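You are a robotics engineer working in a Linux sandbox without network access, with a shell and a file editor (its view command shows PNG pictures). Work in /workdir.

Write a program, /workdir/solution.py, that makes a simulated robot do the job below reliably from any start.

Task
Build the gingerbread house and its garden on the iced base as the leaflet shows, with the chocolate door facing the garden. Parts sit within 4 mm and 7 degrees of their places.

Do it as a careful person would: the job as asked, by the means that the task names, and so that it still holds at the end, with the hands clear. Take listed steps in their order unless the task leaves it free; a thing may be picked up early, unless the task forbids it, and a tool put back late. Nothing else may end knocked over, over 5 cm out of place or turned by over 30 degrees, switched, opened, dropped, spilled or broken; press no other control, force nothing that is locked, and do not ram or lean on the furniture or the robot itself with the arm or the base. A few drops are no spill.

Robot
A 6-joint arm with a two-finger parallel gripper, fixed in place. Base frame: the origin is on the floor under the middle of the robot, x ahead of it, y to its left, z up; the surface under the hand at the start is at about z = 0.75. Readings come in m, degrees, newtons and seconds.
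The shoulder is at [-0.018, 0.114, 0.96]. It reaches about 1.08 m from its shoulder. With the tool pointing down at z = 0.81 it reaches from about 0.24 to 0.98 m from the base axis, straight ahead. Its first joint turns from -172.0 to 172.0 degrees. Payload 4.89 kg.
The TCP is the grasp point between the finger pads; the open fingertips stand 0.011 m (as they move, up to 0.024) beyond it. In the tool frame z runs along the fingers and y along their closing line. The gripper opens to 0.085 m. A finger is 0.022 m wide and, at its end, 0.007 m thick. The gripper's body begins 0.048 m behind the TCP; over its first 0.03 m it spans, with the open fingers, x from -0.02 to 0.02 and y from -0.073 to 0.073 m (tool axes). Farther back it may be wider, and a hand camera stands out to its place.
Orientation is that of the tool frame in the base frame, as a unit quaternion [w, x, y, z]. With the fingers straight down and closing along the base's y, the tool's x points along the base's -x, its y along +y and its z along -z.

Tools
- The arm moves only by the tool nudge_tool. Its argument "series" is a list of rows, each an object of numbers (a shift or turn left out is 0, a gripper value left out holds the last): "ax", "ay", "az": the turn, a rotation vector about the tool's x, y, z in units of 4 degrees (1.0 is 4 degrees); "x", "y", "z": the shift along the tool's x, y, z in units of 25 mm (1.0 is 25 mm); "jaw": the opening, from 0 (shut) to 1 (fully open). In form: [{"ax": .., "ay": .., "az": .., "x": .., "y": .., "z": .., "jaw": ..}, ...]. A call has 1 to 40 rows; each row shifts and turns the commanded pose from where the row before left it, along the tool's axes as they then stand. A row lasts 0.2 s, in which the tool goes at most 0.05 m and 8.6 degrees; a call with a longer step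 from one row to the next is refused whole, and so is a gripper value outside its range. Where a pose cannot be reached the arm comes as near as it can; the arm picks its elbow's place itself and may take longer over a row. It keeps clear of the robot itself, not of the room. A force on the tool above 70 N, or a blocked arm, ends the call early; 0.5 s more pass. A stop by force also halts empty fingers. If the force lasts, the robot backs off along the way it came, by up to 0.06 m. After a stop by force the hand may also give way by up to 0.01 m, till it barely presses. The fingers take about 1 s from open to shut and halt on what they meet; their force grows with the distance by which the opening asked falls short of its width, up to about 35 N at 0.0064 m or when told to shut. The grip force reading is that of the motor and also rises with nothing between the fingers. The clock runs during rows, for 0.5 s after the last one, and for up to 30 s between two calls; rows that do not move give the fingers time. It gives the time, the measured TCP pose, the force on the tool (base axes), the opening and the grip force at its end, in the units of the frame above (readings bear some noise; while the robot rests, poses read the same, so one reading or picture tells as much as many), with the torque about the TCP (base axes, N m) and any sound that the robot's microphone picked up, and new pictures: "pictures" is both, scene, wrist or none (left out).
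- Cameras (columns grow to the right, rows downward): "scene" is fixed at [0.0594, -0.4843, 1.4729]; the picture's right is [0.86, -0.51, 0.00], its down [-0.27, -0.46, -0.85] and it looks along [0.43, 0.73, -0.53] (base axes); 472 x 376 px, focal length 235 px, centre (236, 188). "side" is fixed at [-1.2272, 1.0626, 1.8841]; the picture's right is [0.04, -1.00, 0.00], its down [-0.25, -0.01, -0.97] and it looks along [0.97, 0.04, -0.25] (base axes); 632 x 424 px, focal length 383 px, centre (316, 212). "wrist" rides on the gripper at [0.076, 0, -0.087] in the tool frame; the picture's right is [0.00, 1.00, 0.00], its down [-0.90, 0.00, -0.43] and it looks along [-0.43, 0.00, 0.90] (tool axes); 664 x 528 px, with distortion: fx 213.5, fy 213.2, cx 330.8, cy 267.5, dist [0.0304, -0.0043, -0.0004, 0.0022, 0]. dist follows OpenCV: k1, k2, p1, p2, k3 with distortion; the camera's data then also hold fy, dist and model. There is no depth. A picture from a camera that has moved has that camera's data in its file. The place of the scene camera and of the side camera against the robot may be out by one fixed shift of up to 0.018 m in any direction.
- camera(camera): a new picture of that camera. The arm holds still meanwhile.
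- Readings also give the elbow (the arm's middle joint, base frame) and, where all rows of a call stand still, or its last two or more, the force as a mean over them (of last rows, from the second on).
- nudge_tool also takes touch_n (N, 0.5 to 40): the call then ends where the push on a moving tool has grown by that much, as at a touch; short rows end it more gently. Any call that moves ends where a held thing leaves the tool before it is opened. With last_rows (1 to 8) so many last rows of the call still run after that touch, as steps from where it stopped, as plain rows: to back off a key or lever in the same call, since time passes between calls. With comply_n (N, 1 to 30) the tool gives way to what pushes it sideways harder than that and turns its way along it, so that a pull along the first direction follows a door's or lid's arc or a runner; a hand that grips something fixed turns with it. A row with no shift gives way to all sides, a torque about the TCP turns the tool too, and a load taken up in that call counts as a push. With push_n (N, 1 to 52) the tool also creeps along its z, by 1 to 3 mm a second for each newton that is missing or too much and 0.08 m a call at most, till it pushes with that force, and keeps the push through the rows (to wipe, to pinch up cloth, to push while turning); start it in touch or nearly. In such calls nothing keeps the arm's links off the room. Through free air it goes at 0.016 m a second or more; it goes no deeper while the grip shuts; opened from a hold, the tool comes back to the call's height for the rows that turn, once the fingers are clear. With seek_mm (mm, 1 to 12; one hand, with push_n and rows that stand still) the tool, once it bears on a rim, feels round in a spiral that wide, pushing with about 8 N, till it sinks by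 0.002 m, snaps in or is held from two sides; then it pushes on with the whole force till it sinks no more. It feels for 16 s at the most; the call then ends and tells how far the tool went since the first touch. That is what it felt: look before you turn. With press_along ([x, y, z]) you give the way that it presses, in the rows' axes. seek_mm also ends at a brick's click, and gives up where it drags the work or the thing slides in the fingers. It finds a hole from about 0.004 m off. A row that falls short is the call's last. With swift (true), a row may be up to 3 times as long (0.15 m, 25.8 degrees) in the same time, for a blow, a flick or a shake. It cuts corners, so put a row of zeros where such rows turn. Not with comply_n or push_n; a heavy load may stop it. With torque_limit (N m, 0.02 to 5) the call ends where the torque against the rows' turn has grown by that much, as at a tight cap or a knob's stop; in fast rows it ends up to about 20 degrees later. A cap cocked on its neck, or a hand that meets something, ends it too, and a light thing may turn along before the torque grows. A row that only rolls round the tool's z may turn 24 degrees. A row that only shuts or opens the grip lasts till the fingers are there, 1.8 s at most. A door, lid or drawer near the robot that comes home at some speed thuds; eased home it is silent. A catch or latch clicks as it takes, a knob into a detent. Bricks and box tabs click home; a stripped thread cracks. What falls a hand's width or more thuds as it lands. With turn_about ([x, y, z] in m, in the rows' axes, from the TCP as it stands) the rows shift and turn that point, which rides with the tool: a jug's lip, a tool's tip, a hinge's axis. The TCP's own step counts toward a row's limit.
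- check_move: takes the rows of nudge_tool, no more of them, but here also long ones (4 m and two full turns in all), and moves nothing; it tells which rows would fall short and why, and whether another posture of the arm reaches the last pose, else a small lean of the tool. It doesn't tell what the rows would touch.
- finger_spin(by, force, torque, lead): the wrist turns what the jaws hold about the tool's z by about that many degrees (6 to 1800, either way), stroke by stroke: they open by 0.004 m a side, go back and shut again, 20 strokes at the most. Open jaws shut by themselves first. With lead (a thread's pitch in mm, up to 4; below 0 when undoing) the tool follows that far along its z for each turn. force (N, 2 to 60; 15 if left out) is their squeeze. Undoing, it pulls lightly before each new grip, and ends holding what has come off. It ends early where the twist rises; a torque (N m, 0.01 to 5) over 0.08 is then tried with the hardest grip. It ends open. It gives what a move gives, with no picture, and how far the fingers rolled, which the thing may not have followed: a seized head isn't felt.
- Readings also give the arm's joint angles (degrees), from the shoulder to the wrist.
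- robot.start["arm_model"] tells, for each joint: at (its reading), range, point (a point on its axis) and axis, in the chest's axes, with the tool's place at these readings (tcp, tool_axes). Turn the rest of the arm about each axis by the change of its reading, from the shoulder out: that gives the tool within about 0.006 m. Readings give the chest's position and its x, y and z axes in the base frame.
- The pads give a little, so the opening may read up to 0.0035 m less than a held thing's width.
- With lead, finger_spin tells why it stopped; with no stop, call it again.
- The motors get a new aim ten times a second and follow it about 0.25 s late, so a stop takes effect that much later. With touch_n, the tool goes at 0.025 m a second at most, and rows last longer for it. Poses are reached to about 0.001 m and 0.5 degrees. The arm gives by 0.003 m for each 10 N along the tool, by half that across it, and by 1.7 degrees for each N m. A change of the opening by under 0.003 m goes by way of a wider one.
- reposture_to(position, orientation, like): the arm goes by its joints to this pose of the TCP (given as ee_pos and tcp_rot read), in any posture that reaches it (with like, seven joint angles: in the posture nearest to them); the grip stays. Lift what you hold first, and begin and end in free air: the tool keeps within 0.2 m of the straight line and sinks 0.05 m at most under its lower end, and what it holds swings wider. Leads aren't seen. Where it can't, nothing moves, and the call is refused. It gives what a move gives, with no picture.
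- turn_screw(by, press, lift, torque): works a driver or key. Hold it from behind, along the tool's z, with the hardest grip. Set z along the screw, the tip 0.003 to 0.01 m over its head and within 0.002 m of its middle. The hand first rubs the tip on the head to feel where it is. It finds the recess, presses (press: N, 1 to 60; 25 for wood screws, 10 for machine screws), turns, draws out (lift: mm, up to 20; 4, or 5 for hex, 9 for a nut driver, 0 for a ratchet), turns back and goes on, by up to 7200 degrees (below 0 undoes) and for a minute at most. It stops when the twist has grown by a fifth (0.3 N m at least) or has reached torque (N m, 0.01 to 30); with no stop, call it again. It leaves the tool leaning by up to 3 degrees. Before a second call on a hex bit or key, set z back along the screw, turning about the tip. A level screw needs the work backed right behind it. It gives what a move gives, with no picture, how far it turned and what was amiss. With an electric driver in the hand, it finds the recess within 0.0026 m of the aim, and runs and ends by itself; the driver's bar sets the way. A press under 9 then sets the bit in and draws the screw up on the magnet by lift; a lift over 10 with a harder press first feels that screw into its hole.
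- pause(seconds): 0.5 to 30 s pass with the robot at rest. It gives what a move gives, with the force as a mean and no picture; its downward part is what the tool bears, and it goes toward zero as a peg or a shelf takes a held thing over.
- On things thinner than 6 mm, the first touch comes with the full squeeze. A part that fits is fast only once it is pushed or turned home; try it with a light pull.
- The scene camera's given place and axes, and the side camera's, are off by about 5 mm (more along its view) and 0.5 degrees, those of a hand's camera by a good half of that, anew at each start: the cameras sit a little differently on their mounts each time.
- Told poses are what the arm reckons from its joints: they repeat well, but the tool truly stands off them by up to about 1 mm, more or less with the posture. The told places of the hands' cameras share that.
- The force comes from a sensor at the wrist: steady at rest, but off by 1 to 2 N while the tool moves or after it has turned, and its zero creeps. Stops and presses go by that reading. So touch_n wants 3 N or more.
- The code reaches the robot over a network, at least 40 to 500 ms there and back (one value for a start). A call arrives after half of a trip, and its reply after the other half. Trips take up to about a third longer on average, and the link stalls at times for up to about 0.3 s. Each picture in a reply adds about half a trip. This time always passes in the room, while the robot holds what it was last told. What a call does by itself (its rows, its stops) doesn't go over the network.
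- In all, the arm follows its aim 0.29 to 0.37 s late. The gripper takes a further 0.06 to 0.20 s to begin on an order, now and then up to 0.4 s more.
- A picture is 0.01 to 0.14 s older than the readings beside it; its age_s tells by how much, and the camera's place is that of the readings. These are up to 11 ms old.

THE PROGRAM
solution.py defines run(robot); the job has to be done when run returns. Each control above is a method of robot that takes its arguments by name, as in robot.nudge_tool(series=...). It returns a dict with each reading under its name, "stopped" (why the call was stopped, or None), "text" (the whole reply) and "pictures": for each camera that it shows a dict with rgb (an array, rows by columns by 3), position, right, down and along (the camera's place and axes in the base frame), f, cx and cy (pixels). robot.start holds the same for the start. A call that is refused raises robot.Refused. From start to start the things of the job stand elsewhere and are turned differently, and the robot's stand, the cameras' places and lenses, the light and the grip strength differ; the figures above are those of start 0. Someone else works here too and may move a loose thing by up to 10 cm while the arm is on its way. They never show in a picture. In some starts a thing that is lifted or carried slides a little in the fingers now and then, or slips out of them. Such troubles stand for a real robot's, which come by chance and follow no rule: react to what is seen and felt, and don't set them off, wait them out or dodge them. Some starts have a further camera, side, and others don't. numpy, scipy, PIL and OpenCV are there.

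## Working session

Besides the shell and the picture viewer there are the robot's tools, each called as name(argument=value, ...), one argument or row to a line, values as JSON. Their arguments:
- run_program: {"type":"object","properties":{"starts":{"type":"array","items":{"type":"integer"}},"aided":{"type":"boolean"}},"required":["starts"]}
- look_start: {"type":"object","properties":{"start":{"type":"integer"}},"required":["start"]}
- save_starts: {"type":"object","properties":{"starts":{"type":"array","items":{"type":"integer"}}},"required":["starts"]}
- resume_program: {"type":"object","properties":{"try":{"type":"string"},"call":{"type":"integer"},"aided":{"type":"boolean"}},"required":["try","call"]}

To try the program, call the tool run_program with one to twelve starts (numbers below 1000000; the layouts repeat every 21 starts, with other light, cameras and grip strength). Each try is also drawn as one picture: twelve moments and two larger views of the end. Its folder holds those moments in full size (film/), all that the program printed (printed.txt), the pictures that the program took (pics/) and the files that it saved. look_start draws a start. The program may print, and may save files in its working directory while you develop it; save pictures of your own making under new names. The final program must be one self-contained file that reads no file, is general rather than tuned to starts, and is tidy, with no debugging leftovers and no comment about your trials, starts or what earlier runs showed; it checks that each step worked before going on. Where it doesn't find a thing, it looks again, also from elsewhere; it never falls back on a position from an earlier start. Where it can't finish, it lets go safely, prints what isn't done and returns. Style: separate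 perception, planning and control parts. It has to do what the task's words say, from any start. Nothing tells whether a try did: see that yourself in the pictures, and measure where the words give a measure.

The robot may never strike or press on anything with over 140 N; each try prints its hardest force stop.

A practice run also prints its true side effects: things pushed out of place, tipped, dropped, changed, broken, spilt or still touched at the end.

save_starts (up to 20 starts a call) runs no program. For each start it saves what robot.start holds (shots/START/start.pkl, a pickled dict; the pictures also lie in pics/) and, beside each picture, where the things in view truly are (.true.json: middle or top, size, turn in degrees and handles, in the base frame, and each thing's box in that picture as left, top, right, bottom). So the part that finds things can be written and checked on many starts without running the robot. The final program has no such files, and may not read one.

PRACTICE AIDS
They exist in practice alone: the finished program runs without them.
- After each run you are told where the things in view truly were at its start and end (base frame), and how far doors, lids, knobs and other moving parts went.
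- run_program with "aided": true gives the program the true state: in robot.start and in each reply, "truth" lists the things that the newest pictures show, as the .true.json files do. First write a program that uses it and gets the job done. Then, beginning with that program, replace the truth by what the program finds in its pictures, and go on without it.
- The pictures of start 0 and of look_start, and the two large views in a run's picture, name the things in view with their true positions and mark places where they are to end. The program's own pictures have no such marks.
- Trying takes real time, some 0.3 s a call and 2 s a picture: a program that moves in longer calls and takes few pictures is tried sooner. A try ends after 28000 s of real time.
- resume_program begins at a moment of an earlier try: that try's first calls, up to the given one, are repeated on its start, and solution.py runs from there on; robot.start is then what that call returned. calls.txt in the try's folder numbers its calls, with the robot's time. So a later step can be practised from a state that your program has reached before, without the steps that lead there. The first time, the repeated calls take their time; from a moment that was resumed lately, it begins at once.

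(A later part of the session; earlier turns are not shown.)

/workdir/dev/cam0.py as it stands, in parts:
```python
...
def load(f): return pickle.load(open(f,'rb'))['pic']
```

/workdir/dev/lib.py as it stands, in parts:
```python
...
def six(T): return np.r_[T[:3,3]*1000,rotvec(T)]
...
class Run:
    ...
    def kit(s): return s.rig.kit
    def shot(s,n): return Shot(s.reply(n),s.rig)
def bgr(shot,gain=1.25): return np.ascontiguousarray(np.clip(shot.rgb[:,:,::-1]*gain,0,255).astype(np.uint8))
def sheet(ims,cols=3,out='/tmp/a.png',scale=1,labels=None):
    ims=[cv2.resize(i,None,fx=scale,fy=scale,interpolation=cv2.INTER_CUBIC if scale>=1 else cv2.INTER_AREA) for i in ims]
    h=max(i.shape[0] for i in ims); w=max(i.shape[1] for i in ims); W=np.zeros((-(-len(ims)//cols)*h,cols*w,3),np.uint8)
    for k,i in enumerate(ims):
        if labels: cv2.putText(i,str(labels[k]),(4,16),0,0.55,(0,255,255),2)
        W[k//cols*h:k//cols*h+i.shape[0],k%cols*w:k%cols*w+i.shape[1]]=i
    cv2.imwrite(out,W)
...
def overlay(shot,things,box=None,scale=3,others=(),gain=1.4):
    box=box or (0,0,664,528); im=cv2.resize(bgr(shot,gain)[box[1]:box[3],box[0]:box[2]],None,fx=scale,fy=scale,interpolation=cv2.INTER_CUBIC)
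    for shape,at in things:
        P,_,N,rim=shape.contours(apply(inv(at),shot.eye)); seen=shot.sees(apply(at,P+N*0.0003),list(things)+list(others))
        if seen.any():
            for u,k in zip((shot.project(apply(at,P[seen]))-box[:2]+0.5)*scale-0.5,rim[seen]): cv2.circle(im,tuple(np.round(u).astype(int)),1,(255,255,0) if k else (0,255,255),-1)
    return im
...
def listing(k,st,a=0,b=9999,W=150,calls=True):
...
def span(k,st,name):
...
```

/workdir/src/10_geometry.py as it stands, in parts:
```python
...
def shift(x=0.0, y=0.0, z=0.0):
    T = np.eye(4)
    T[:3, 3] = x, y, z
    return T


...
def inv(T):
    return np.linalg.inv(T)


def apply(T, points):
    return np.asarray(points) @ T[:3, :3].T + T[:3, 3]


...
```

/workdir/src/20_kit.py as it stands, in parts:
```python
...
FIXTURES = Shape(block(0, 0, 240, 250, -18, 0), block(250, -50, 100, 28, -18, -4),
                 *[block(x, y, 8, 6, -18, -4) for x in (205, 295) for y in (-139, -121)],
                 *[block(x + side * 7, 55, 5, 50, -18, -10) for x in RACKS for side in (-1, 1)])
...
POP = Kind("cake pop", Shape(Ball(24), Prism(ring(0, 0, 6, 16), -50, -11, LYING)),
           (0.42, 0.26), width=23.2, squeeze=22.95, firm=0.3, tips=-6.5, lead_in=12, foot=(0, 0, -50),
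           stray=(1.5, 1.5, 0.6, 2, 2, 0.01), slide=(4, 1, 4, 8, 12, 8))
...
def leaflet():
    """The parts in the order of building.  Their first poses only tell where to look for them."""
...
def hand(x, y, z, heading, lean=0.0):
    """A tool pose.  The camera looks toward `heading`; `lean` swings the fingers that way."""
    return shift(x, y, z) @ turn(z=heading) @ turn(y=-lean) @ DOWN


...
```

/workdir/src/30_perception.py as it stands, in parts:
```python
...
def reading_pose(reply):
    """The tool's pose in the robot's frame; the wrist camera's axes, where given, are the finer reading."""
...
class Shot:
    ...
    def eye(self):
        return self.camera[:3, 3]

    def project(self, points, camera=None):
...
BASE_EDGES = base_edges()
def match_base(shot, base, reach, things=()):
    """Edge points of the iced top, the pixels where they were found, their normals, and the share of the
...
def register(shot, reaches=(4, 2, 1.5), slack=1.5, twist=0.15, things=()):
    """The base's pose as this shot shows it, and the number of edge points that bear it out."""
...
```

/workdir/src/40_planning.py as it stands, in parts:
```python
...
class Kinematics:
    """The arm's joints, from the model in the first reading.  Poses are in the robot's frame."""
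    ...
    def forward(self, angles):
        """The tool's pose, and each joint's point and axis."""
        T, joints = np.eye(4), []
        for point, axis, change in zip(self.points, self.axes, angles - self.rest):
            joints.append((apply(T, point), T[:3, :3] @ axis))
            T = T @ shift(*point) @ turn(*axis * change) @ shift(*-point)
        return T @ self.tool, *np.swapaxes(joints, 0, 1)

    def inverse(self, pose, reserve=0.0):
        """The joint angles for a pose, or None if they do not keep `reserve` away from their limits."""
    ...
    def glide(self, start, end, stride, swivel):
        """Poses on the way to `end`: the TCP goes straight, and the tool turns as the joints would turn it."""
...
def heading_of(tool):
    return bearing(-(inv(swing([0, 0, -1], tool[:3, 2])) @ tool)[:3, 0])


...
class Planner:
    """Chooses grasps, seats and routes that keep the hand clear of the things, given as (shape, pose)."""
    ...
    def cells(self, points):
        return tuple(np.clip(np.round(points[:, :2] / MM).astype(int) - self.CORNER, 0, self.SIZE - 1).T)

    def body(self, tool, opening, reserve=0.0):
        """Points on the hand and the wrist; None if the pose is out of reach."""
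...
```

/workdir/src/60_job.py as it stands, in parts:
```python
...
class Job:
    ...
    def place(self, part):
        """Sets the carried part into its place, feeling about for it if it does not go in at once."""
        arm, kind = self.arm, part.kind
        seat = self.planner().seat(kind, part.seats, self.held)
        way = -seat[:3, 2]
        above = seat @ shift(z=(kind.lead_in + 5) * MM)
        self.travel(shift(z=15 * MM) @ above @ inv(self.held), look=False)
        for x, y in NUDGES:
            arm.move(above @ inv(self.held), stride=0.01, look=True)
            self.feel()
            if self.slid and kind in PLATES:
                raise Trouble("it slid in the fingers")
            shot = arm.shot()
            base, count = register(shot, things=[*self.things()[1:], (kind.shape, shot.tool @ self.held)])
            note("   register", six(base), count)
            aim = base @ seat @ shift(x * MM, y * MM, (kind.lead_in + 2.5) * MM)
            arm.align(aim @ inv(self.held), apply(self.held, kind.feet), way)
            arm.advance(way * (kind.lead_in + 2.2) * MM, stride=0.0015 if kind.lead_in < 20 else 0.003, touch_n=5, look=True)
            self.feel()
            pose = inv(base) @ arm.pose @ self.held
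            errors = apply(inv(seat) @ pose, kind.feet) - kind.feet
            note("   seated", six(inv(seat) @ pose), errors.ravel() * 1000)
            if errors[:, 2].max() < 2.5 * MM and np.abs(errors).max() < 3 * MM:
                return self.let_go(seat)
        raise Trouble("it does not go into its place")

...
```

View /tmp/a.png

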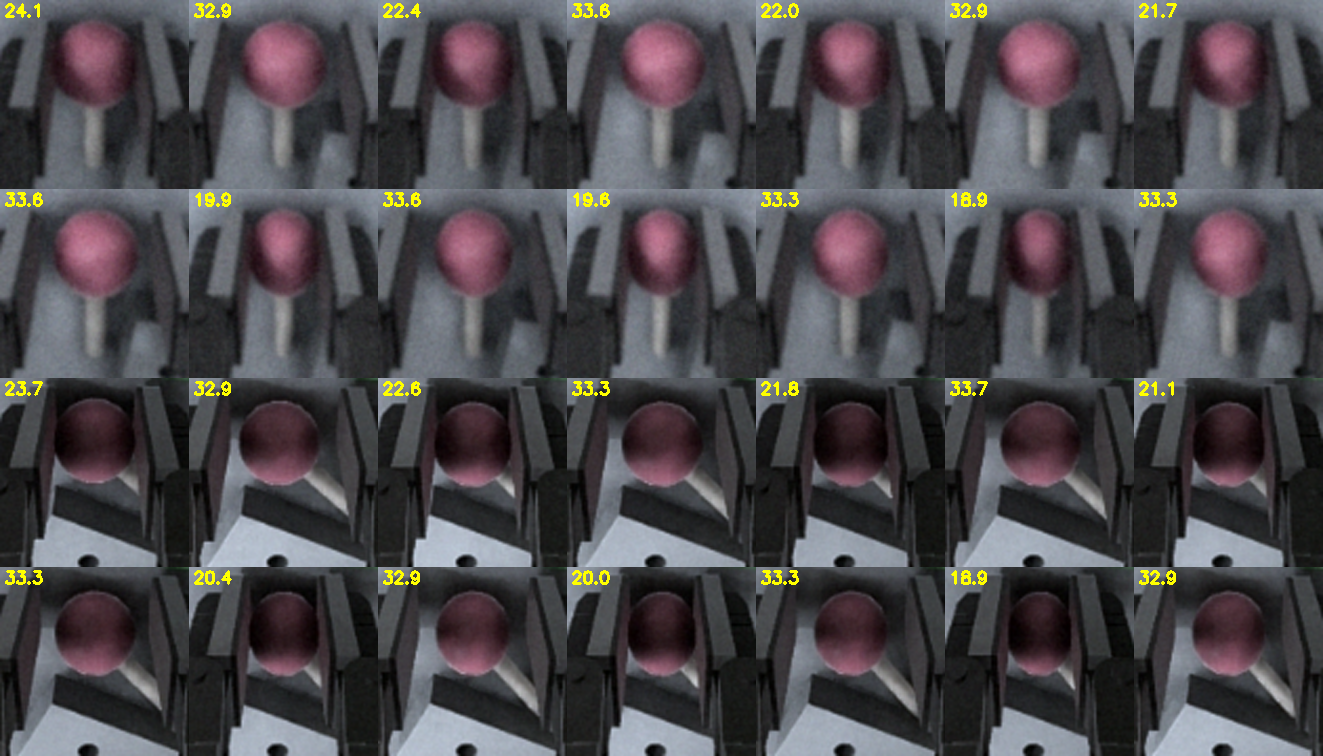

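```bash
cd /workdir/dev; cat > /tmp/t.py <<'E'
from lib import *
for st in (103,104):
    for a,b in span(20,st,'fence'):
        print('####',st,a,b); listing(20,st,a,b,150,calls=False)
a,b=span(20,103,'candy')[0]; listing(20,103,a,a+12,110)
E
python3 - < /tmp/t.py | sed -E 's/F\[[^]]*\]//; s/  +/ /g; s/touch_n=5//; s/follow \[[^]]*\]/follow/' | grep -v "taken\|align\|inspect\|^fit" | awk '/register/{print; k=2; next} k>0||/####|trouble|seated/||/ n[12] /{print; k--}' | cut -c1-140 | head -90
```

```text
#### 103 455 571
 register [-0.83 0.38 0.81 0.02 -0.02 -0.02] 118
 #472 t942.0 n12 [ -63.15 -102.50 38.42] h-0 l0 w0.008 g1.4 PIC  TRUE [-2.20 0.30 -2.00] tilt 3 yaw -180
 follow 0.0 [-3.91 0.00 -1.49 0.00 2.77 -0.00] 0.38
 seated [ 1.72 0.03 1.78 -0.08 2.76 -0.24] [ 1.68 -0.10 0.38 1.75 0.15 3.17]
trouble: it slid in the fingers
 register [-0.88 0.09 0.72 0.00 -0.04 -0.10] 133
 #492 t986.0 n12 [ -62.87 -102.21 38.82] h-0 l0 w0.008 g4.2 PIC  TRUE [-3.00 0.00 -3.70] tilt 8 yaw -180
 follow 0.0 [-5.76 -0.00 -2.65 -0.00 8.00 0.00] 0.62
 seated [ 0.96 0.45 3.67 -0.16 7.97 -0.19] [ 0.68 0.36 -0.35 1.24 0.55 7.70]
trouble: it slid in the fingers
 register [-0.91 0.06 0.50 0.01 -0.04 -0.08] 129
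 #516 t1036.4 n12 [ -63.08 -102.71 38.22] h-0 l0 w0.008 g3.0 PIC  TRUE [-2.50 -0.30 -3.40] tilt 4 yaw -180
 follow 0.06 [-3.23 -0.00 -2.62 0.00 4.74 -0.00] 0.56
 seated [ 0.26 0.10 2.95 -0.06 4.85 0.04] [ 0.16 0.12 0.50 0.37 0.08 5.41]
trouble: it slid in the fingers
 register [-1.00 0.07 0.36 0.01 -0.03 -0.03] 114
 #539 t1085.5 n12 [ -63.36 -102.42 38.62] h-0 l0 w0.008 g3.5 PIC  TRUE [-3.30 0.20 -3.00] tilt 8 yaw -180
 follow 0.0 [-6.07 0.00 -1.06 -0.00 7.09 -0.00] 0.75
 seated [ 1.53 0.43 3.00 -0.05 7.26 -0.12] [ 1.30 0.36 -0.66 1.76 0.49 6.66]
trouble: it slid in the fingers
 register [-0.23 0.04 0.06 0.01 -0.02 -0.02] 151
 #569 t1144.8 n12 [ -61.95 -102.28 38.62] h180 l0 w0.008 g4.1 PIC  TRUE [ 0.30 -0.10 -1.50] tilt 1 yaw 0
 follow 0.69 [-0.04 -0.00 -0.30 -0.00 0.11 0.00] 0.62
 seated [ 0.51 -0.43 0.50 0.26 0.02 -0.12] [ 0.51 -0.49 0.49 0.51 -0.37 0.51]
#### 103 572 619
 register [ 0.99 0.08 1.03 0.02 0.02 -0.03] 110
 #594 t1194.1 n12 [ 63.28 -103.16 39.22] h-180 l0 w0.008 g3.7 PIC  TRUE [-1.90 -0.20 -2.40] tilt 6 yaw 0
 follow 0.0 [-4.90 0.00 -1.64 0.00 9.89 -0.00] 0.69
 seated [-1.79 0.17 2.85 -0.03 9.95 0.12] [-2.22 0.23 -2.16 -1.35 0.11 7.86]
trouble: it slid in the fingers
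 register [-0.67 0.21 -0.29 0.02 0.01 0.01] 101
 #616 t1241.1 n12 [ 61.23 -102.95 38.92] h-180 l0 w0.008 g3.5 PIC  TRUE [ 0.70 -0.70 -1.00] tilt 0 yaw 0
 follow 0.69 [ 0.38 -0.00 -0.48 -0.00 -0.21 0.00] 0.69
 seated [ 0.14 0.13 1.34 -0.03 -0.02 0.08] [ 0.14 0.17 1.35 0.14 0.08 1.33]
#### 104 418 457
 register [-1.04 -0.16 0.64 -0.02 -0.04 -0.01] 114
 #434 t886.9 n12 [ -62.64 -103.35 39.90] h-0 l0 w0.008 g3.2 PIC  TRUE [-2.70 0.80 -2.70] tilt 5 yaw -180
 follow 0.15 [-3.60 -0.00 -1.48 -0.00 4.48 0.00] 0.54
 seated [ 0.53 -0.31 2.72 -0.10 4.57 -0.15] [ 0.44 -0.39 0.41 0.63 -0.23 5.03]
trouble: it slid in the fingers
 register [ 0.18 -0.02 -0.04 0.00 0.00 -0.03] 149
 #455 t932.8 n12 [ -61.01 -103.42 38.80] h180 l0 w0.008 g3.1 PIC  TRUE [ 0.90 -0.10 -0.20] tilt 0 yaw 0
 follow 0.75 [ 0.82 -0.00 -0.91 -0.00 0.91 0.00] 0.75
 seated [ 0.12 0.44 1.20 0.02 0.11 -0.06] [ 0.12 0.41 1.15 0.12 0.47 1.26]
#### 104 458 504
 register [ 1.33 0.22 0.70 0.01 0.03 -0.01] 100
 #470 t967.3 n12 [ 63.72 -102.74 38.60] h180 l0 w0.008 g1.9 PIC  TRUE [-2.40 -0.20 -2.10] tilt 3 yaw 0
 follow 0.33 [-2.09 -0.00 -3.34 0.00 3.57 -0.00] 0.53
 seated [-0.52 -0.17 4.10 -0.13 3.63 -0.11] [-0.58 -0.22 2.26 -0.46 -0.11 5.93]
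trouble: it slid in the fingers
 register [-0.18 0.54 0.32 0.09 -0.04 -0.06] 116
 #501 t1029.0 n12 [ 61.60 -102.60 38.70] h180 l0 w0.008 g4.4 PIC  TRUE [ 0.90 -0.00 -1.40] tilt 0 yaw 0
 follow 0.4 [ 0.71 -0.00 -1.40 0.00 0.05 -0.00] 0.67
 seated [-0.72 -0.15 2.23 -0.20 -0.02 -0.08] [-0.72 -0.19 2.24 -0.72 -0.11 2.23]
 #133 t309.1 n1 [ 251.16 -130.47 15.52] h0 l0 w0.0122 g3.7 
 #134 t310.8 n2 [ 251.09 -130.40 15.52] h0 l0 w0.0122 g10.0 
 #135 t312.3 n2 [ 251.09 -130.40 15.52] h0 l0 w0.0122 g4.1 
 #136 t313.8 n2 [ 251.16 -130.33 15.52] h0 l0 w0.0122 g4.9 
 #137 t315.5 n2 [ 251.16 -130.33 15.42] h0 l0 w0.0122 g10.1 
 #138 t317.2 n2 [ 251.24 -130.40 15.42] h0 l0 w0.0122 g3.0 
 #139 t319.1 n2 [ 251.24 -130.40 15.42] h0 l0 w0.0122 g10.3 
 #140 t320.7 n2 [ 251.24 -130.40 15.32] h0 l0 w0.0122 g3.0 
 #141 t322.2 n2 [ 251.24 -130.40 15.32] h0 l0 w0.0122 g3.9 
 #142 t323.7 n2 [ 251.24 -130.40 15.32] h0 l0 w0.0122 g10.1 
```

```bash
cd /workdir/dev; cat >> lib.py <<'E'
KINDS=[p.kind for p in leaflet()]
def things_at(r,n,shot=None):
    c=r.calls[n]; out=[(KINDS[i].shape,p) for i,p in enumerate(c['parts']) if p is not None and i!=c['carried']]
    if c['carried'] is not None and shot is not None: out.append((KINDS[c['carried']].shape,shot.tool@c['held']))
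    return out
def before(k,st,word):
    """call numbers of the pictures that precede log lines with this word"""
    r=Run(k,st); n=0; out=[]
    for l in open(r.dir+'/log.txt'):
        if l.startswith('  #'):
            if 'PIC' in l: n=int(l.split()[0][1:])
        elif word in l: out.append(n)
    return out
E
cat > /tmp/t.py <<'E'
from lib import *
r=Run(20,103); ns=before(20,103,'register')[-2:]; print(ns)
ims=[]
for n in ns:
    s=r.shot(n); th=things_at(r,n,s)
    base,c=register(s,things=th); print(six(base),c)
    P,F,N,_=match_base(s,np.eye(4),3,th)
    box=(130,90,530,400); im=cv2.resize(bgr(s)[box[1]:box[3],box[0]:box[2]],None,fx=1.8,fy=1.8,interpolation=cv2.INTER_CUBIC)
    U=s.project(P)
    for u,f in zip(U,F):
        a=(u-box[:2]+.5)*1.8-.5; b=a+(f-u)*12
        cv2.line(im,tuple(np.round(a).astype(int)),tuple(np.round(b).astype(int)),(0,0,255),1); cv2.circle(im,tuple(np.round(a).astype(int)),1,(0,255,0),-1)
    ims.append(im)
sheet(ims,2)
E
python3 - < /tmp/t.py
```

```text
[588, 612]
[ 0.99  0.08  1.03  0.02  0.02 -0.03] 110
[-0.67  0.21 -0.29  0.02  0.01  0.01] 101
```

View /tmp/a.png

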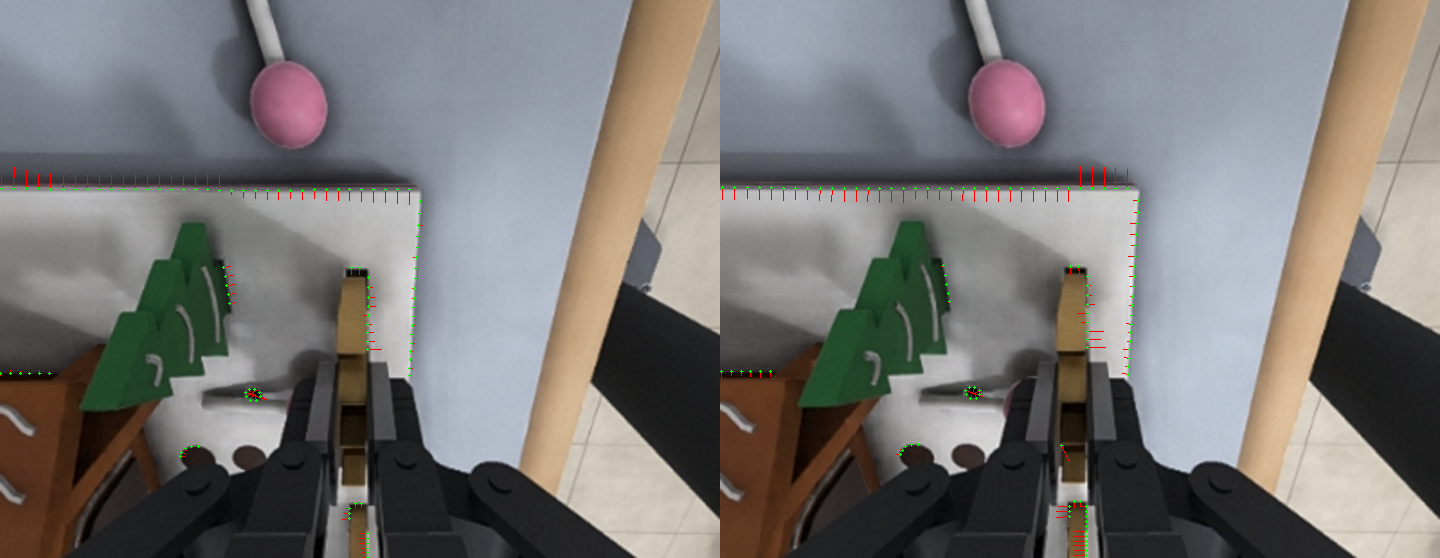

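```bash
cd /workdir/dev; cat > /tmp/t.py <<'E'
from lib import *
P0,A0,N0=BASE_EDGES
cls=np.where(np.abs(P0[:,2])>1e-5,2,np.where((np.abs(P0[:,0])>.119)|(np.abs(P0[:,1])>.124),1,0))
key={tuple(np.round(p,6)):i for i,p in enumerate(P0)}
rows=[]
for st in (100,101,103,104):
    r=Run(20,st)
    for n in r.pics[1:6]+before(20,st,'register')[:4]:
        s=r.shot(n); th=things_at(r,n,s) if n>8 else ()
        base,c=register(s,things=th)
        P,F,N,_=match_base(s,base,3,th)
        if len(P)<30: continue
        idx=np.array([key[tuple(np.round(p,6))] for p in P])
        res=((F-s.project(apply(base,P)))*N).sum(1)
        e=s.eye-P; t=-(e*N0[idx]).sum(1)/e[:,2]   # >0: side face is visible
        rows.append(np.c_[cls[idx],t,res,np.full(len(P),st)])
R=np.vstack(rows)
for c,name in enumerate(('slot','rim','dot')):
    for a,b in pairwise([-9,-.6,-.3,-.1,0,.1,.2,.3,.45,.6,1,9]):
        m=(R[:,0]==c)&(R[:,1]>=a)&(R[:,1]<b)
        if m.sum()>10: print(name,a,b,m.sum(),np.percentile(R[m,2],[10,50,90]),[round(float(np.median(R[m&(R[:,3]==st),2])),2) for st in (100,101,103,104) if (m&(R[:,3]==st)).any()])
E
python3 - < /tmp/t.py
```

```text
slot -9 -0.6 261 [-0.60 -0.27 -0.04] [-0.28, -0.38, -0.09, -0.64]
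slot -0.6 -0.3 1435 [-0.43 -0.14  0.08] [-0.18, -0.15, -0.05, -0.29]
slot -0.3 -0.1 1707 [-0.53 -0.24  0.21] [-0.26, -0.22, -0.1, -0.39]
slot -0.1 0 360 [-0.46 -0.08  0.23] [-0.1, -0.05, 0.08, -0.23]
slot 0 0.1 232 [-0.53 -0.22  0.33] [-0.26, -0.11, -0.15, -0.34]
slot 0.1 0.2 656 [-0.47 -0.12  0.17] [-0.18, -0.03, 0.04, -0.24]
slot 0.2 0.3 976 [-0.28 -0.04  0.18] [-0.09, 0.02, 0.06, -0.19]
slot 0.3 0.45 633 [-0.20  0.04  0.33] [-0.04, 0.12, 0.19, -0.07]
slot 0.45 0.6 630 [-0.13  0.08  0.31] [0.05, 0.14, 0.24, -0.05]
slot 0.6 1 249 [-0.27 -0.00  0.26] [-0.1, 0.05, 0.12, -0.07]
slot 1 9 93 [-0.29 -0.11  0.13] [-0.21, -0.11, 0.01, -0.59]
rim -9 -0.6 3578 [-0.18  0.04  0.24] [0.02, 0.06, 0.06, 0.02]
rim -0.6 -0.3 2213 [-0.11  0.05  0.23] [0.04, 0.07, 0.07, 0.02]
rim -0.3 -0.1 658 [-0.20  0.03  0.24] [0.04, -0.0, 0.05, 0.03]
rim -0.1 0 240 [-0.12  0.10  0.24] [0.09, 0.13, 0.12, 0.06]
rim 0 0.1 56 [-0.34 -0.07  0.27] [-0.07]
rim 0.2 0.3 120 [-0.26  0.04  0.22] [0.04, 0.04]
rim 0.3 0.45 53 [-0.03  0.06  0.17] [0.06, 0.08]
dot -9 -0.6 71 [-0.23  0.06  0.24] [-0.01, 0.04, 0.2, -0.42]
dot -0.6 -0.3 198 [-0.25 -0.02  0.30] [-0.11, 0.01, 0.12, -0.2]
dot -0.3 -0.1 449 [-0.30 -0.05  0.22] [-0.11, -0.03, 0.09, -0.23]
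dot -0.1 0 285 [-0.37 -0.15  0.10] [-0.16, -0.1, 0.04, -0.31]
dot 0 0.1 275 [-0.44 -0.21  0.08] [-0.23, -0.19, -0.03, -0.36]
dot 0.1 0.2 288 [-0.43 -0.17  0.05] [-0.24, -0.14, -0.02, -0.34]
dot 0.2 0.3 220 [-0.34 -0.12  0.06] [-0.2, -0.07, 0.0, -0.28]
dot 0.3 0.45 243 [-0.34 -0.11  0.13] [-0.19, -0.02, 0.03, -0.26]
dot 0.45 0.6 109 [-0.35 -0.09  0.15] [-0.17, 0.0, 0.05, -0.26]
dot 0.6 1 74 [-0.32 -0.15  0.12] [-0.23, 0.06, -0.04, -0.26]
dot 1 9 15 [-0.36 -0.19 -0.09] [-0.32, -0.14]
```

```bash
cd /workdir/dev; cat > /tmp/t.py <<'E'
from lib import *
a,b,c=Run(20,102),Run(20,104),Run(20,101)
print(before(20,104,'register'),span(20,104,'pop'),span(20,103,'pop'),span(20,101,'pop'))
nb=[n for n in b.pics if b.calls[n]['carried']==10]; nc=[n for n in c.pics if c.calls[n]['carried'] in (9,10)]
print(nb,nc)
L=[(a,178),(a,180),(a,184),(a,185)]+[(b,n) for n in nb[-3:]]+[(b,b.pics[b.pics.index(nb[-1])+1])]
ims=[overlay(r.shot(n),[(POP.shape,r.shot(n).tool@r.calls[n]['held'])] if 0 else [],(280,225,385,360),3) for r,n in L]
sheet(ims,4,labels=[n for _,n in L])
for st in (103,104):
    x,y=span(20,st,'pop')[0]; listing(20,st,x,y,130)
x,y=span(20,104,'pop')[1]; listing(20,104,x,y,130,calls=False)
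E
python3 - < /tmp/t.py | sed -E 's/F\[[^]]*\]//; s/  +/ /g' | grep -v " n4 .*[0-9] $" | head -75
```

```text
[33, 45, 59, 73, 90, 106, 338, 358, 397, 406, 410, 431, 453, 468, 495] [(363, 390), (391, 417)] [(360, 376), (377, 454)] [(343, 358), (359, 393)]
[395, 397, 405, 406, 409, 410, 415] [347, 349, 351, 352, 355, 381, 383, 386]
 #360 t717.5 n30 [144.94 -82.00 57.72] h2 l0 w0.0357 g0.0 PIC 
fit cake pop [144.85 -82.09 -5.28 17.91 -74.50 -0.82] [ 0.53 -0.04 0.00 -0.90 0.63 0.00] 0.975 opening 0.035
 #361 t719.2 n3 [145.01 -81.93 50.22] h1 l1 w0.0357 g0.0 
 #362 t721.9 n10 [145.23 -82.14 13.22] h1 l1 w0.0357 g0.1 touch_n=4 
 #363 t723.2 n1 [145.30 -82.21 13.32] h1 l1 w0.0228 g0.1 
 #364 t724.7 n2 [145.30 -82.21 13.32] h1 l1 w0.0228 g0.1 
 #365 t726.2 n2 [145.30 -82.21 13.32] h1 l1 w0.0228 g0.3 
 #366 t727.9 n5 [145.30 -82.07 26.82] h1 l1 w0.0228 g0.1 PIC TRUE [-0.30 1.90 13.30] tilt 79 yaw -75
 follow [ 0.00 -0.00 0.00 0.01 -0.01 0.01] 0.19 [ 5.03 0.85 6.40 -5.15 1.28 -12.48] 0.54
 #367 t734.4 n21 [-194.96 -110.74 39.62] h19 l2 w0.0228 g0.1 
 align 2 [ 0.03 0.34 0.26] 0.341
 #371 t741.8 n10 [-195.03 -109.96 19.82] h19 l2 w0.0228 g0.0 touch_n=3 
 #372 t743.3 n1 [-194.96 -110.03 19.82] h19 l2 w0.0308 g0.0 
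 #373 t745.3 n6 [-196.02 -110.81 64.52] h19 l2 w0.0308 g0.1 PIC 
 #374 t749.0 n13 [-245.31 -69.60 90.22] h90 l10 w0.0399 g0.0 PIC 
 #375 t751.0 n5 [-154.80 -70.14 90.12] h90 l10 w0.0399 g0.0 PIC 
pop [-200.00 -110.00 -6.00] (array([-200.00, -110.00, -6.00]), array([ 0.02, -0.97, -0.23])) 0.0
 #376 t754.6 n6 [-199.98 -102.32 55.12] h91 l36 w0.035 g0.0 PIC 
fit cake pop [-200.14 -110.02 -6.00 -76.66 -1.38 0.00] [-0.14 -0.01 -0.01 0.00 -0.00 -0.00] 0.0 opening 0.035
FAILED it was not found
===== cake pop
 #363 t732.3 n10 [176.31 -36.53 56.90] h144 l0 w0.035 g0.1 PIC 
fit cake pop [183.37 -39.82 -6.37 -69.66 -37.25 0.13] [ 1.19 0.95 0.25 -0.44 1.36 0.00] 0.826 opening 0.035
 #364 t734.1 n3 [177.86 -35.40 48.80] h142 l0 w0.035 g0.0 
 #365 t736.8 n10 [178.21 -35.32 12.00] h142 l0 w0.035 g0.0 touch_n=4 
 #366 t737.9 n1 [178.21 -35.32 12.00] h142 l0 w0.0228 g0.1 
 #367 t739.4 n2 [178.21 -35.32 12.00] h142 l0 w0.0228 g0.1 
 #368 t740.9 n2 [178.21 -35.32 12.00] h142 l0 w0.0228 g0.1 
 #369 t742.4 n2 [178.21 -35.32 12.00] h142 l0 w0.0228 g0.1 
 #370 t744.6 n2 [178.21 -35.32 12.00] h142 l0 w0.0232 g0.0 
 #371 t746.5 n2 [178.29 -35.39 12.00] h142 l0 w0.0232 g0.1 
 #372 t748.0 n2 [178.29 -35.39 12.00] h142 l0 w0.0232 g0.1 
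 #373 t749.5 n2 [178.29 -35.39 12.00] h142 l0 w0.0232 g0.0 
 #374 t751.1 n2 [178.21 -35.32 12.00] h142 l0 w0.0232 g0.1 
 #375 t752.8 n2 [178.21 -35.32 12.00] h142 l0 w0.0232 g0.0 
 #376 t754.3 n2 [178.21 -35.32 12.00] h142 l0 w0.0232 g0.1 
 #377 t756.5 n2 [178.29 -35.39 12.00] h142 l0 w0.0228 g0.1 
 #378 t758.0 n2 [178.29 -35.39 12.00] h142 l0 w0.0228 g0.1 
 #379 t759.7 n2 [178.21 -35.32 12.00] h142 l0 w0.0228 g0.0 
 #380 t761.4 n2 [178.21 -35.32 12.00] h142 l0 w0.0228 g0.1 
 #381 t762.9 n2 [178.21 -35.32 12.00] h142 l0 w0.0228 g0.2 
 #382 t764.6 n5 [177.51 -35.89 26.10] h142 l0 w0.0228 g0.0 PIC TRUE [ 1.10 -1.20 13.30] tilt 79 yaw -151
 follow [-0.04 0.00 -0.03 -0.04 0.03 0.09] 0.32 [ 0.84 -0.86 13.18 2.77 -5.15 2.52] 0.86
 #383 t771.9 n25 [-203.48 -120.73 45.10] h-109 l6 w0.0228 g0.1 
 align 0 [-0.02 0.07 0.07] 0.069
 #385 t776.2 n10 [-204.19 -119.03 25.20] h-109 l6 w0.0228 g0.0 touch_n=3 
 #386 t777.3 n1 [-204.26 -118.96 25.20] h-109 l7 w0.0308 g0.1 
 #387 t779.2 n6 [-208.85 -123.42 70.40] h-108 l7 w0.0308 g0.1 PIC 
 #388 t785.7 n26 [-244.61 -69.36 90.00] h90 l10 w0.0399 g0.2 PIC 
 #389 t787.8 n5 [-155.51 -70.55 89.50] h90 l10 w0.0399 g0.2 PIC 
pop [-200.00 -110.00 -6.00] (array([-200.01, -111.07, -0.11]), array([ 0.07, 0.97, 0.22])) 0.0
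 #390 t791.2 n4 [-199.60 -110.89 63.30] h86 l0 w0.035 g0.0 PIC 
fit cake pop [-198.65 -111.18 -0.30 102.41 -5.13 -0.74] [ 1.36 -0.23 0.06 -0.37 0.48 0.00] 0.0 opening 0.035
FAILED it was not found
===== cake pop
fit cake pop [ 92.49 -175.22 -5.75 -46.93 49.63 1.01] [-1.20 1.10 -0.11 -1.27 -1.92 -0.00] 0.963 opening 0.035
 #395 t802.4 n5 [ 98.15 -169.18 25.50] h43 l35 w0.0232 g0.4 PIC TRUE [ 0.50 -0.90 -0.60] tilt 70 yaw 131
 follow [ 0.04 -0.02 0.05 0.41 0.02 -0.15] 0.81 [-1.55 -0.09 2.62 0.95 0.83 0.76] 0.97
 #397 t809.9 n4 [ 24.87 -68.48 69.80] h43 l34 w0.0232 g0.5 PIC TRUE [ 1.50 -0.20 -2.20] tilt 1 yaw 124
 follow [ 0.03 0.00 0.05 -0.07 0.12 0.03] 0.68 [-3.45 0.20 0.81 -0.36 10.61 -1.36] 0.77
 register [ 0.06 0.19 0.33 0.08 0.03 -0.02] 207
 align 6 [ 0.40 -0.08 0.49] 0.411
 #405 t824.9 n12 [ 21.55 -71.38 50.90] h41 l44 w0.0232 g0.3 PIC touch_n=5 TRUE [ -4.70 -0.20 -10.30] tilt 15 yaw 123
 follow [ 0.01 -0.00 0.01 0.03 0.01 -0.01] 0.54 [ -1.39 -0.06 -7.95 -0.12 -16.01 0.38] 0.86
 seated [ -2.88 -3.03 10.96 10.82 -11.73 -0.47] [ 7.26 6.25 12.89 7.26 6.25 12.89]
 #406 t827.3 n5 [ 25.15 -67.21 60.50] h42 l28 w0.0232 g0.2 PIC TRUE [ 2.60 0.10 -4.00] tilt 1 yaw 123
 follow [-0.07 -0.00 -0.08 0.09 0.06 0.00] 0.85 [-0.26 -0.02 -1.84 0.22 8.52 -0.05] 0.82
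 register [-0.08 -0.01 0.25 0.06 0.04 -0.01] 206
 align 1 [ 0.05 0.02 -0.18] 0.056
 #409 t834.6 n12 [ 25.51 -68.69 41.70] h42 l37 w0.0232 g0.2 PIC touch_n=5 TRUE [ -2.20 0.40 -12.80] tilt 17 yaw 124
 follow [-0.05 0.00 -0.03 -0.06 -0.06 -0.00] 0.51 [ -0.18 0.03 -9.68 -0.56 -18.16 -0.38] 0.81
 seated [ -5.06 -5.82 10.20 12.33 -13.10 0.33] [ 6.15 4.80 12.64 6.15 4.80 12.64]
 #410 t836.9 n5 [ 29.18 -64.02 50.70] h41 l19 w0.0232 g0.0 PIC TRUE [ 2.70 -0.40 -3.10] tilt 1 yaw 123
```

View /tmp/a.png

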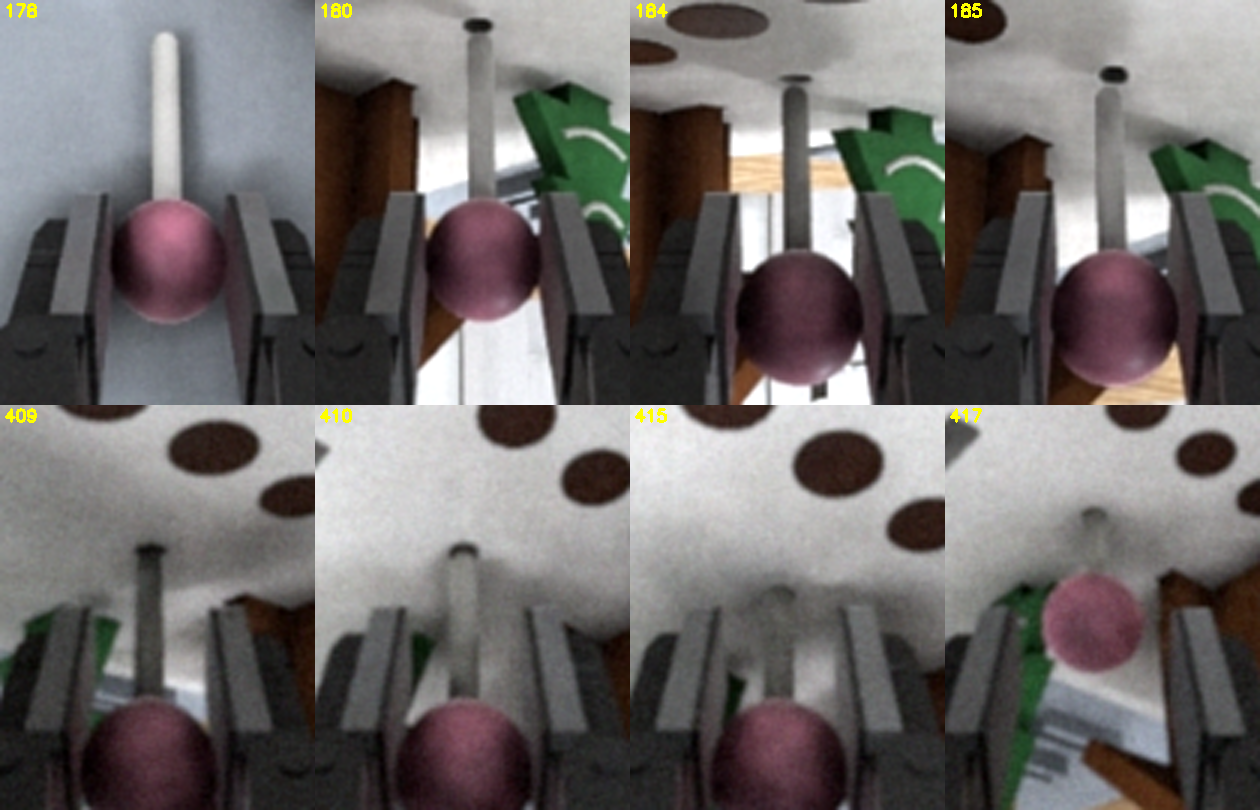

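```bash
cd /workdir/dev; cat > /tmp/t.py <<'E'
from lib import *
a,b,c,d=Run(20,100),Run(20,103),Run(20,104),Run(20,102)
L=[(a,189),(a,193),(b,360),(b,366),(c,363),(c,382),(d,157),(d,161),(d,202),(d,206)]
ims=[overlay(r.shot(n),[],(290,240,375,370),3) for r,n in L]
sheet(ims,5,labels=[n for _,n in L])
E
python3 - < /tmp/t.py
```

```text
(no output)
```

View /tmp/a.png

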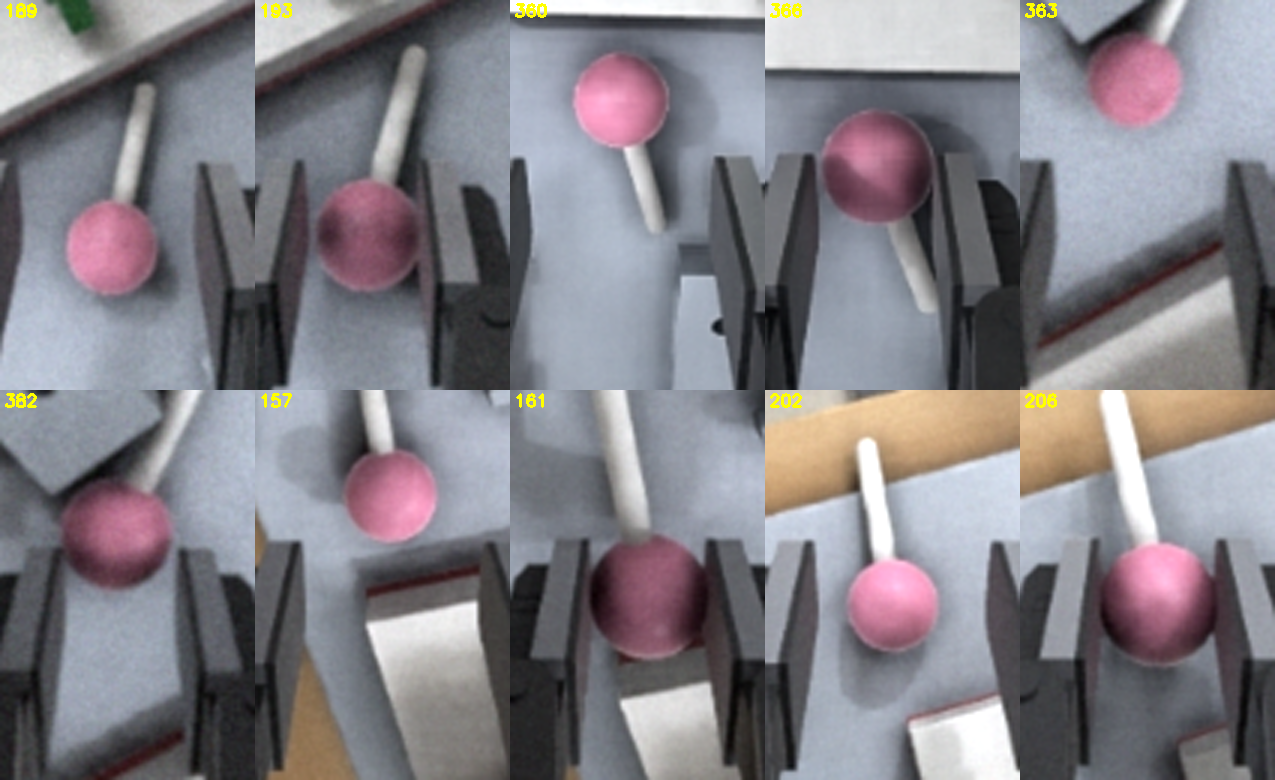

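```bash
cd /workdir/dev; cat >> lib.py <<'E'
def kin_of(r):
    """Kinematics from the layout's saved start (same arm for all)"""
    d=pickle.load(open('/workdir/shots/0/start.pkl','rb')); return Kinematics(d)
E
cat > /tmp/t.py <<'E'
from lib import *
K=kin_of(None); print(K.points,K.axes,K.rest,K.limits)
for k in (0,2,7,12):
    d=pickle.load(open(f'/workdir/shots/{k}/start.pkl','rb')); print(k,Kinematics(d).points[0],d['ee_pos'],d['chest position'])
for d in sorted(glob.glob('/workdir/runs/0*/calls.pkl')):
    for c in pickle.load(open(d,'rb')):
        if "robot's body" in c.get('text','') and c['call']!='camera':
            T=reading_pose(c); a=K.inverse(T,-10); J=K.forward(a)[1]
            print(d[14:27],c['n'],'r',[round(float(np.linalg.norm((J[i]-J[0])[:2])),3) for i in (2,3,4,5)],'z',J[2:,2],'ang',a,[l[40:200] for l in c['text'].split('\n') if "robot's body" in l][0][:10])
m=[]
for d in sorted(glob.glob('/workdir/runs/02*/calls.pkl')):
    for c in pickle.load(open(d,'rb')):
        if c['call']=='nudge_tool' and c['n']%2==0:
            T=reading_pose(c)
            if np.linalg.norm((T@shift(z=-.24))[:2,3]-K.points[0][:2])<.3:
                a=K.inverse(T,-10); J=K.forward(a)[1]; m.append((round(float(np.linalg.norm((J[3]-J[0])[:2])),3),round(float(J[3,2]),2),d[14:27],c['n']))
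print(sorted(m)[:8])
r=Run(20,100); c=r.calls[203]; th=[(FIXTURES,np.eye(4))]+things_at(r,203); P=Planner(K,r.kit,th)
start=inv(r.kit)@reading_pose(c); end=hand(0.275,0.055,0.08,90)
for t in K.glide(r.kit@start,r.kit@end,0.015,7)[::3]:
    t=inv(r.kit)@t; pts=P.body(t,0.03,-10); o=P.reliefs[12][P.cells(pts)]-pts[:,2]; print(t[:3,3],round(heading_of(t)),pts[o.argmax()],round(o.max(),2))
E
python3 - < /tmp/t.py
```

```text
[[ 0.06  0.00  0.96]
 [-0.02  0.11  0.96]
 [ 0.13  0.05  1.38]
 [ 0.44  0.27  1.30]
 [ 0.37  0.37  1.30]
 [ 0.45  0.43  1.20]] [[ 0.00  0.00  1.00]
 [-0.56  0.83  0.00]
 [-0.56  0.83  0.00]
 [ 0.56 -0.83  0.00]
 [-0.83 -0.56  0.00]
 [ 0.00  0.00 -1.00]] [  34.34   11.44   90.19  101.63   90.00   34.35] [[-170.00  170.00]
 [ -95.00  112.00]
 [   2.00  164.00]
 [ -66.00  273.00]
 [-170.00  170.00]
 [-175.00  175.00]]
0 [ 0.06  0.00  0.96] [0.4536, 0.4313, 1.0555] [0.0, -0.0, 0.96]
2 [ 0.06  0.00  0.96] [0.2881, 0.348, 1.1068] [0.0001, -0.0, 0.9599]
7 [ 0.06 -0.00  0.96] [0.6168, -0.0372, 1.0943] [0.0002, -0.0001, 0.9601]
12 [ 0.06 -0.00  0.96] [0.5122, 0.2274, 1.012] [-0.0001, -0.0001, 0.96]
015_start0/ca 187 r [0.304, 0.149, 0.2, 0.306] z [ 1.26  0.90  0.90  0.91] ang [  35.68   45.70  157.61  252.73  105.68 -167.66] rm can: ro
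020_start105/ 206 r [0.065, 0.144, 0.197, 0.317] z [ 1.38  1.00  1.00  1.00] ang [ 36.83   8.74 159.52 214.89  87.37  -9.10] rm can: ro
020_start105/ 207 r [0.064, 0.145, 0.197, 0.318] z [ 1.38  1.00  1.00  1.00] ang [ 36.84   8.60 159.46 214.59  87.40  -9.16] rm can: ro
021_start2/ca 25 r [0.145, 0.15, 0.201, 0.334] z [ 1.36  0.97  0.97  0.94] ang [ -5.28  19.89 159.32 210.59  63.08 -36.92] rm can: ro
021_start7/ca 20 r [0.138, 0.152, 0.203, 0.336] z [ 1.36  0.97  0.97  0.94] ang [-13.15  18.95 159.01 206.59  59.52 -56.89] rm can: ro
[(0.144, 1.0, '020_start105/', 206), (0.152, 0.97, '021_start7/ca', 20), (0.176, 0.95, '020_start104/', 400), (0.176, 0.95, '020_start104/', 402), (0.176, 0.95, '020_start104/', 404), (0.177, 0.95, '020_start104/', 398), (0.181, 0.93, '021_start2/ca', 24), (0.181, 0.95, '021_start2/ca', 20)]
[ 0.21 -0.08  0.05] -21 [ 0.43 -0.15  0.18] 0.43
[ 0.22 -0.06  0.05] -1 [ 0.43 -0.11  0.22] 0.39
[ 0.23 -0.04  0.06] 19 [ 0.23 -0.05  0.03] -0.03
[ 0.24 -0.01  0.06] 37 [ 0.25 -0.03  0.03] -0.03
[ 0.25  0.01  0.07] 55 [ 0.28  0.02  0.08] -0.05
[ 0.26  0.03  0.07] 73 [ 0.29  0.04  0.05] -0.01
[ 0.28  0.05  0.08] 90 [ 0.29  0.07  0.06] -0.02
```

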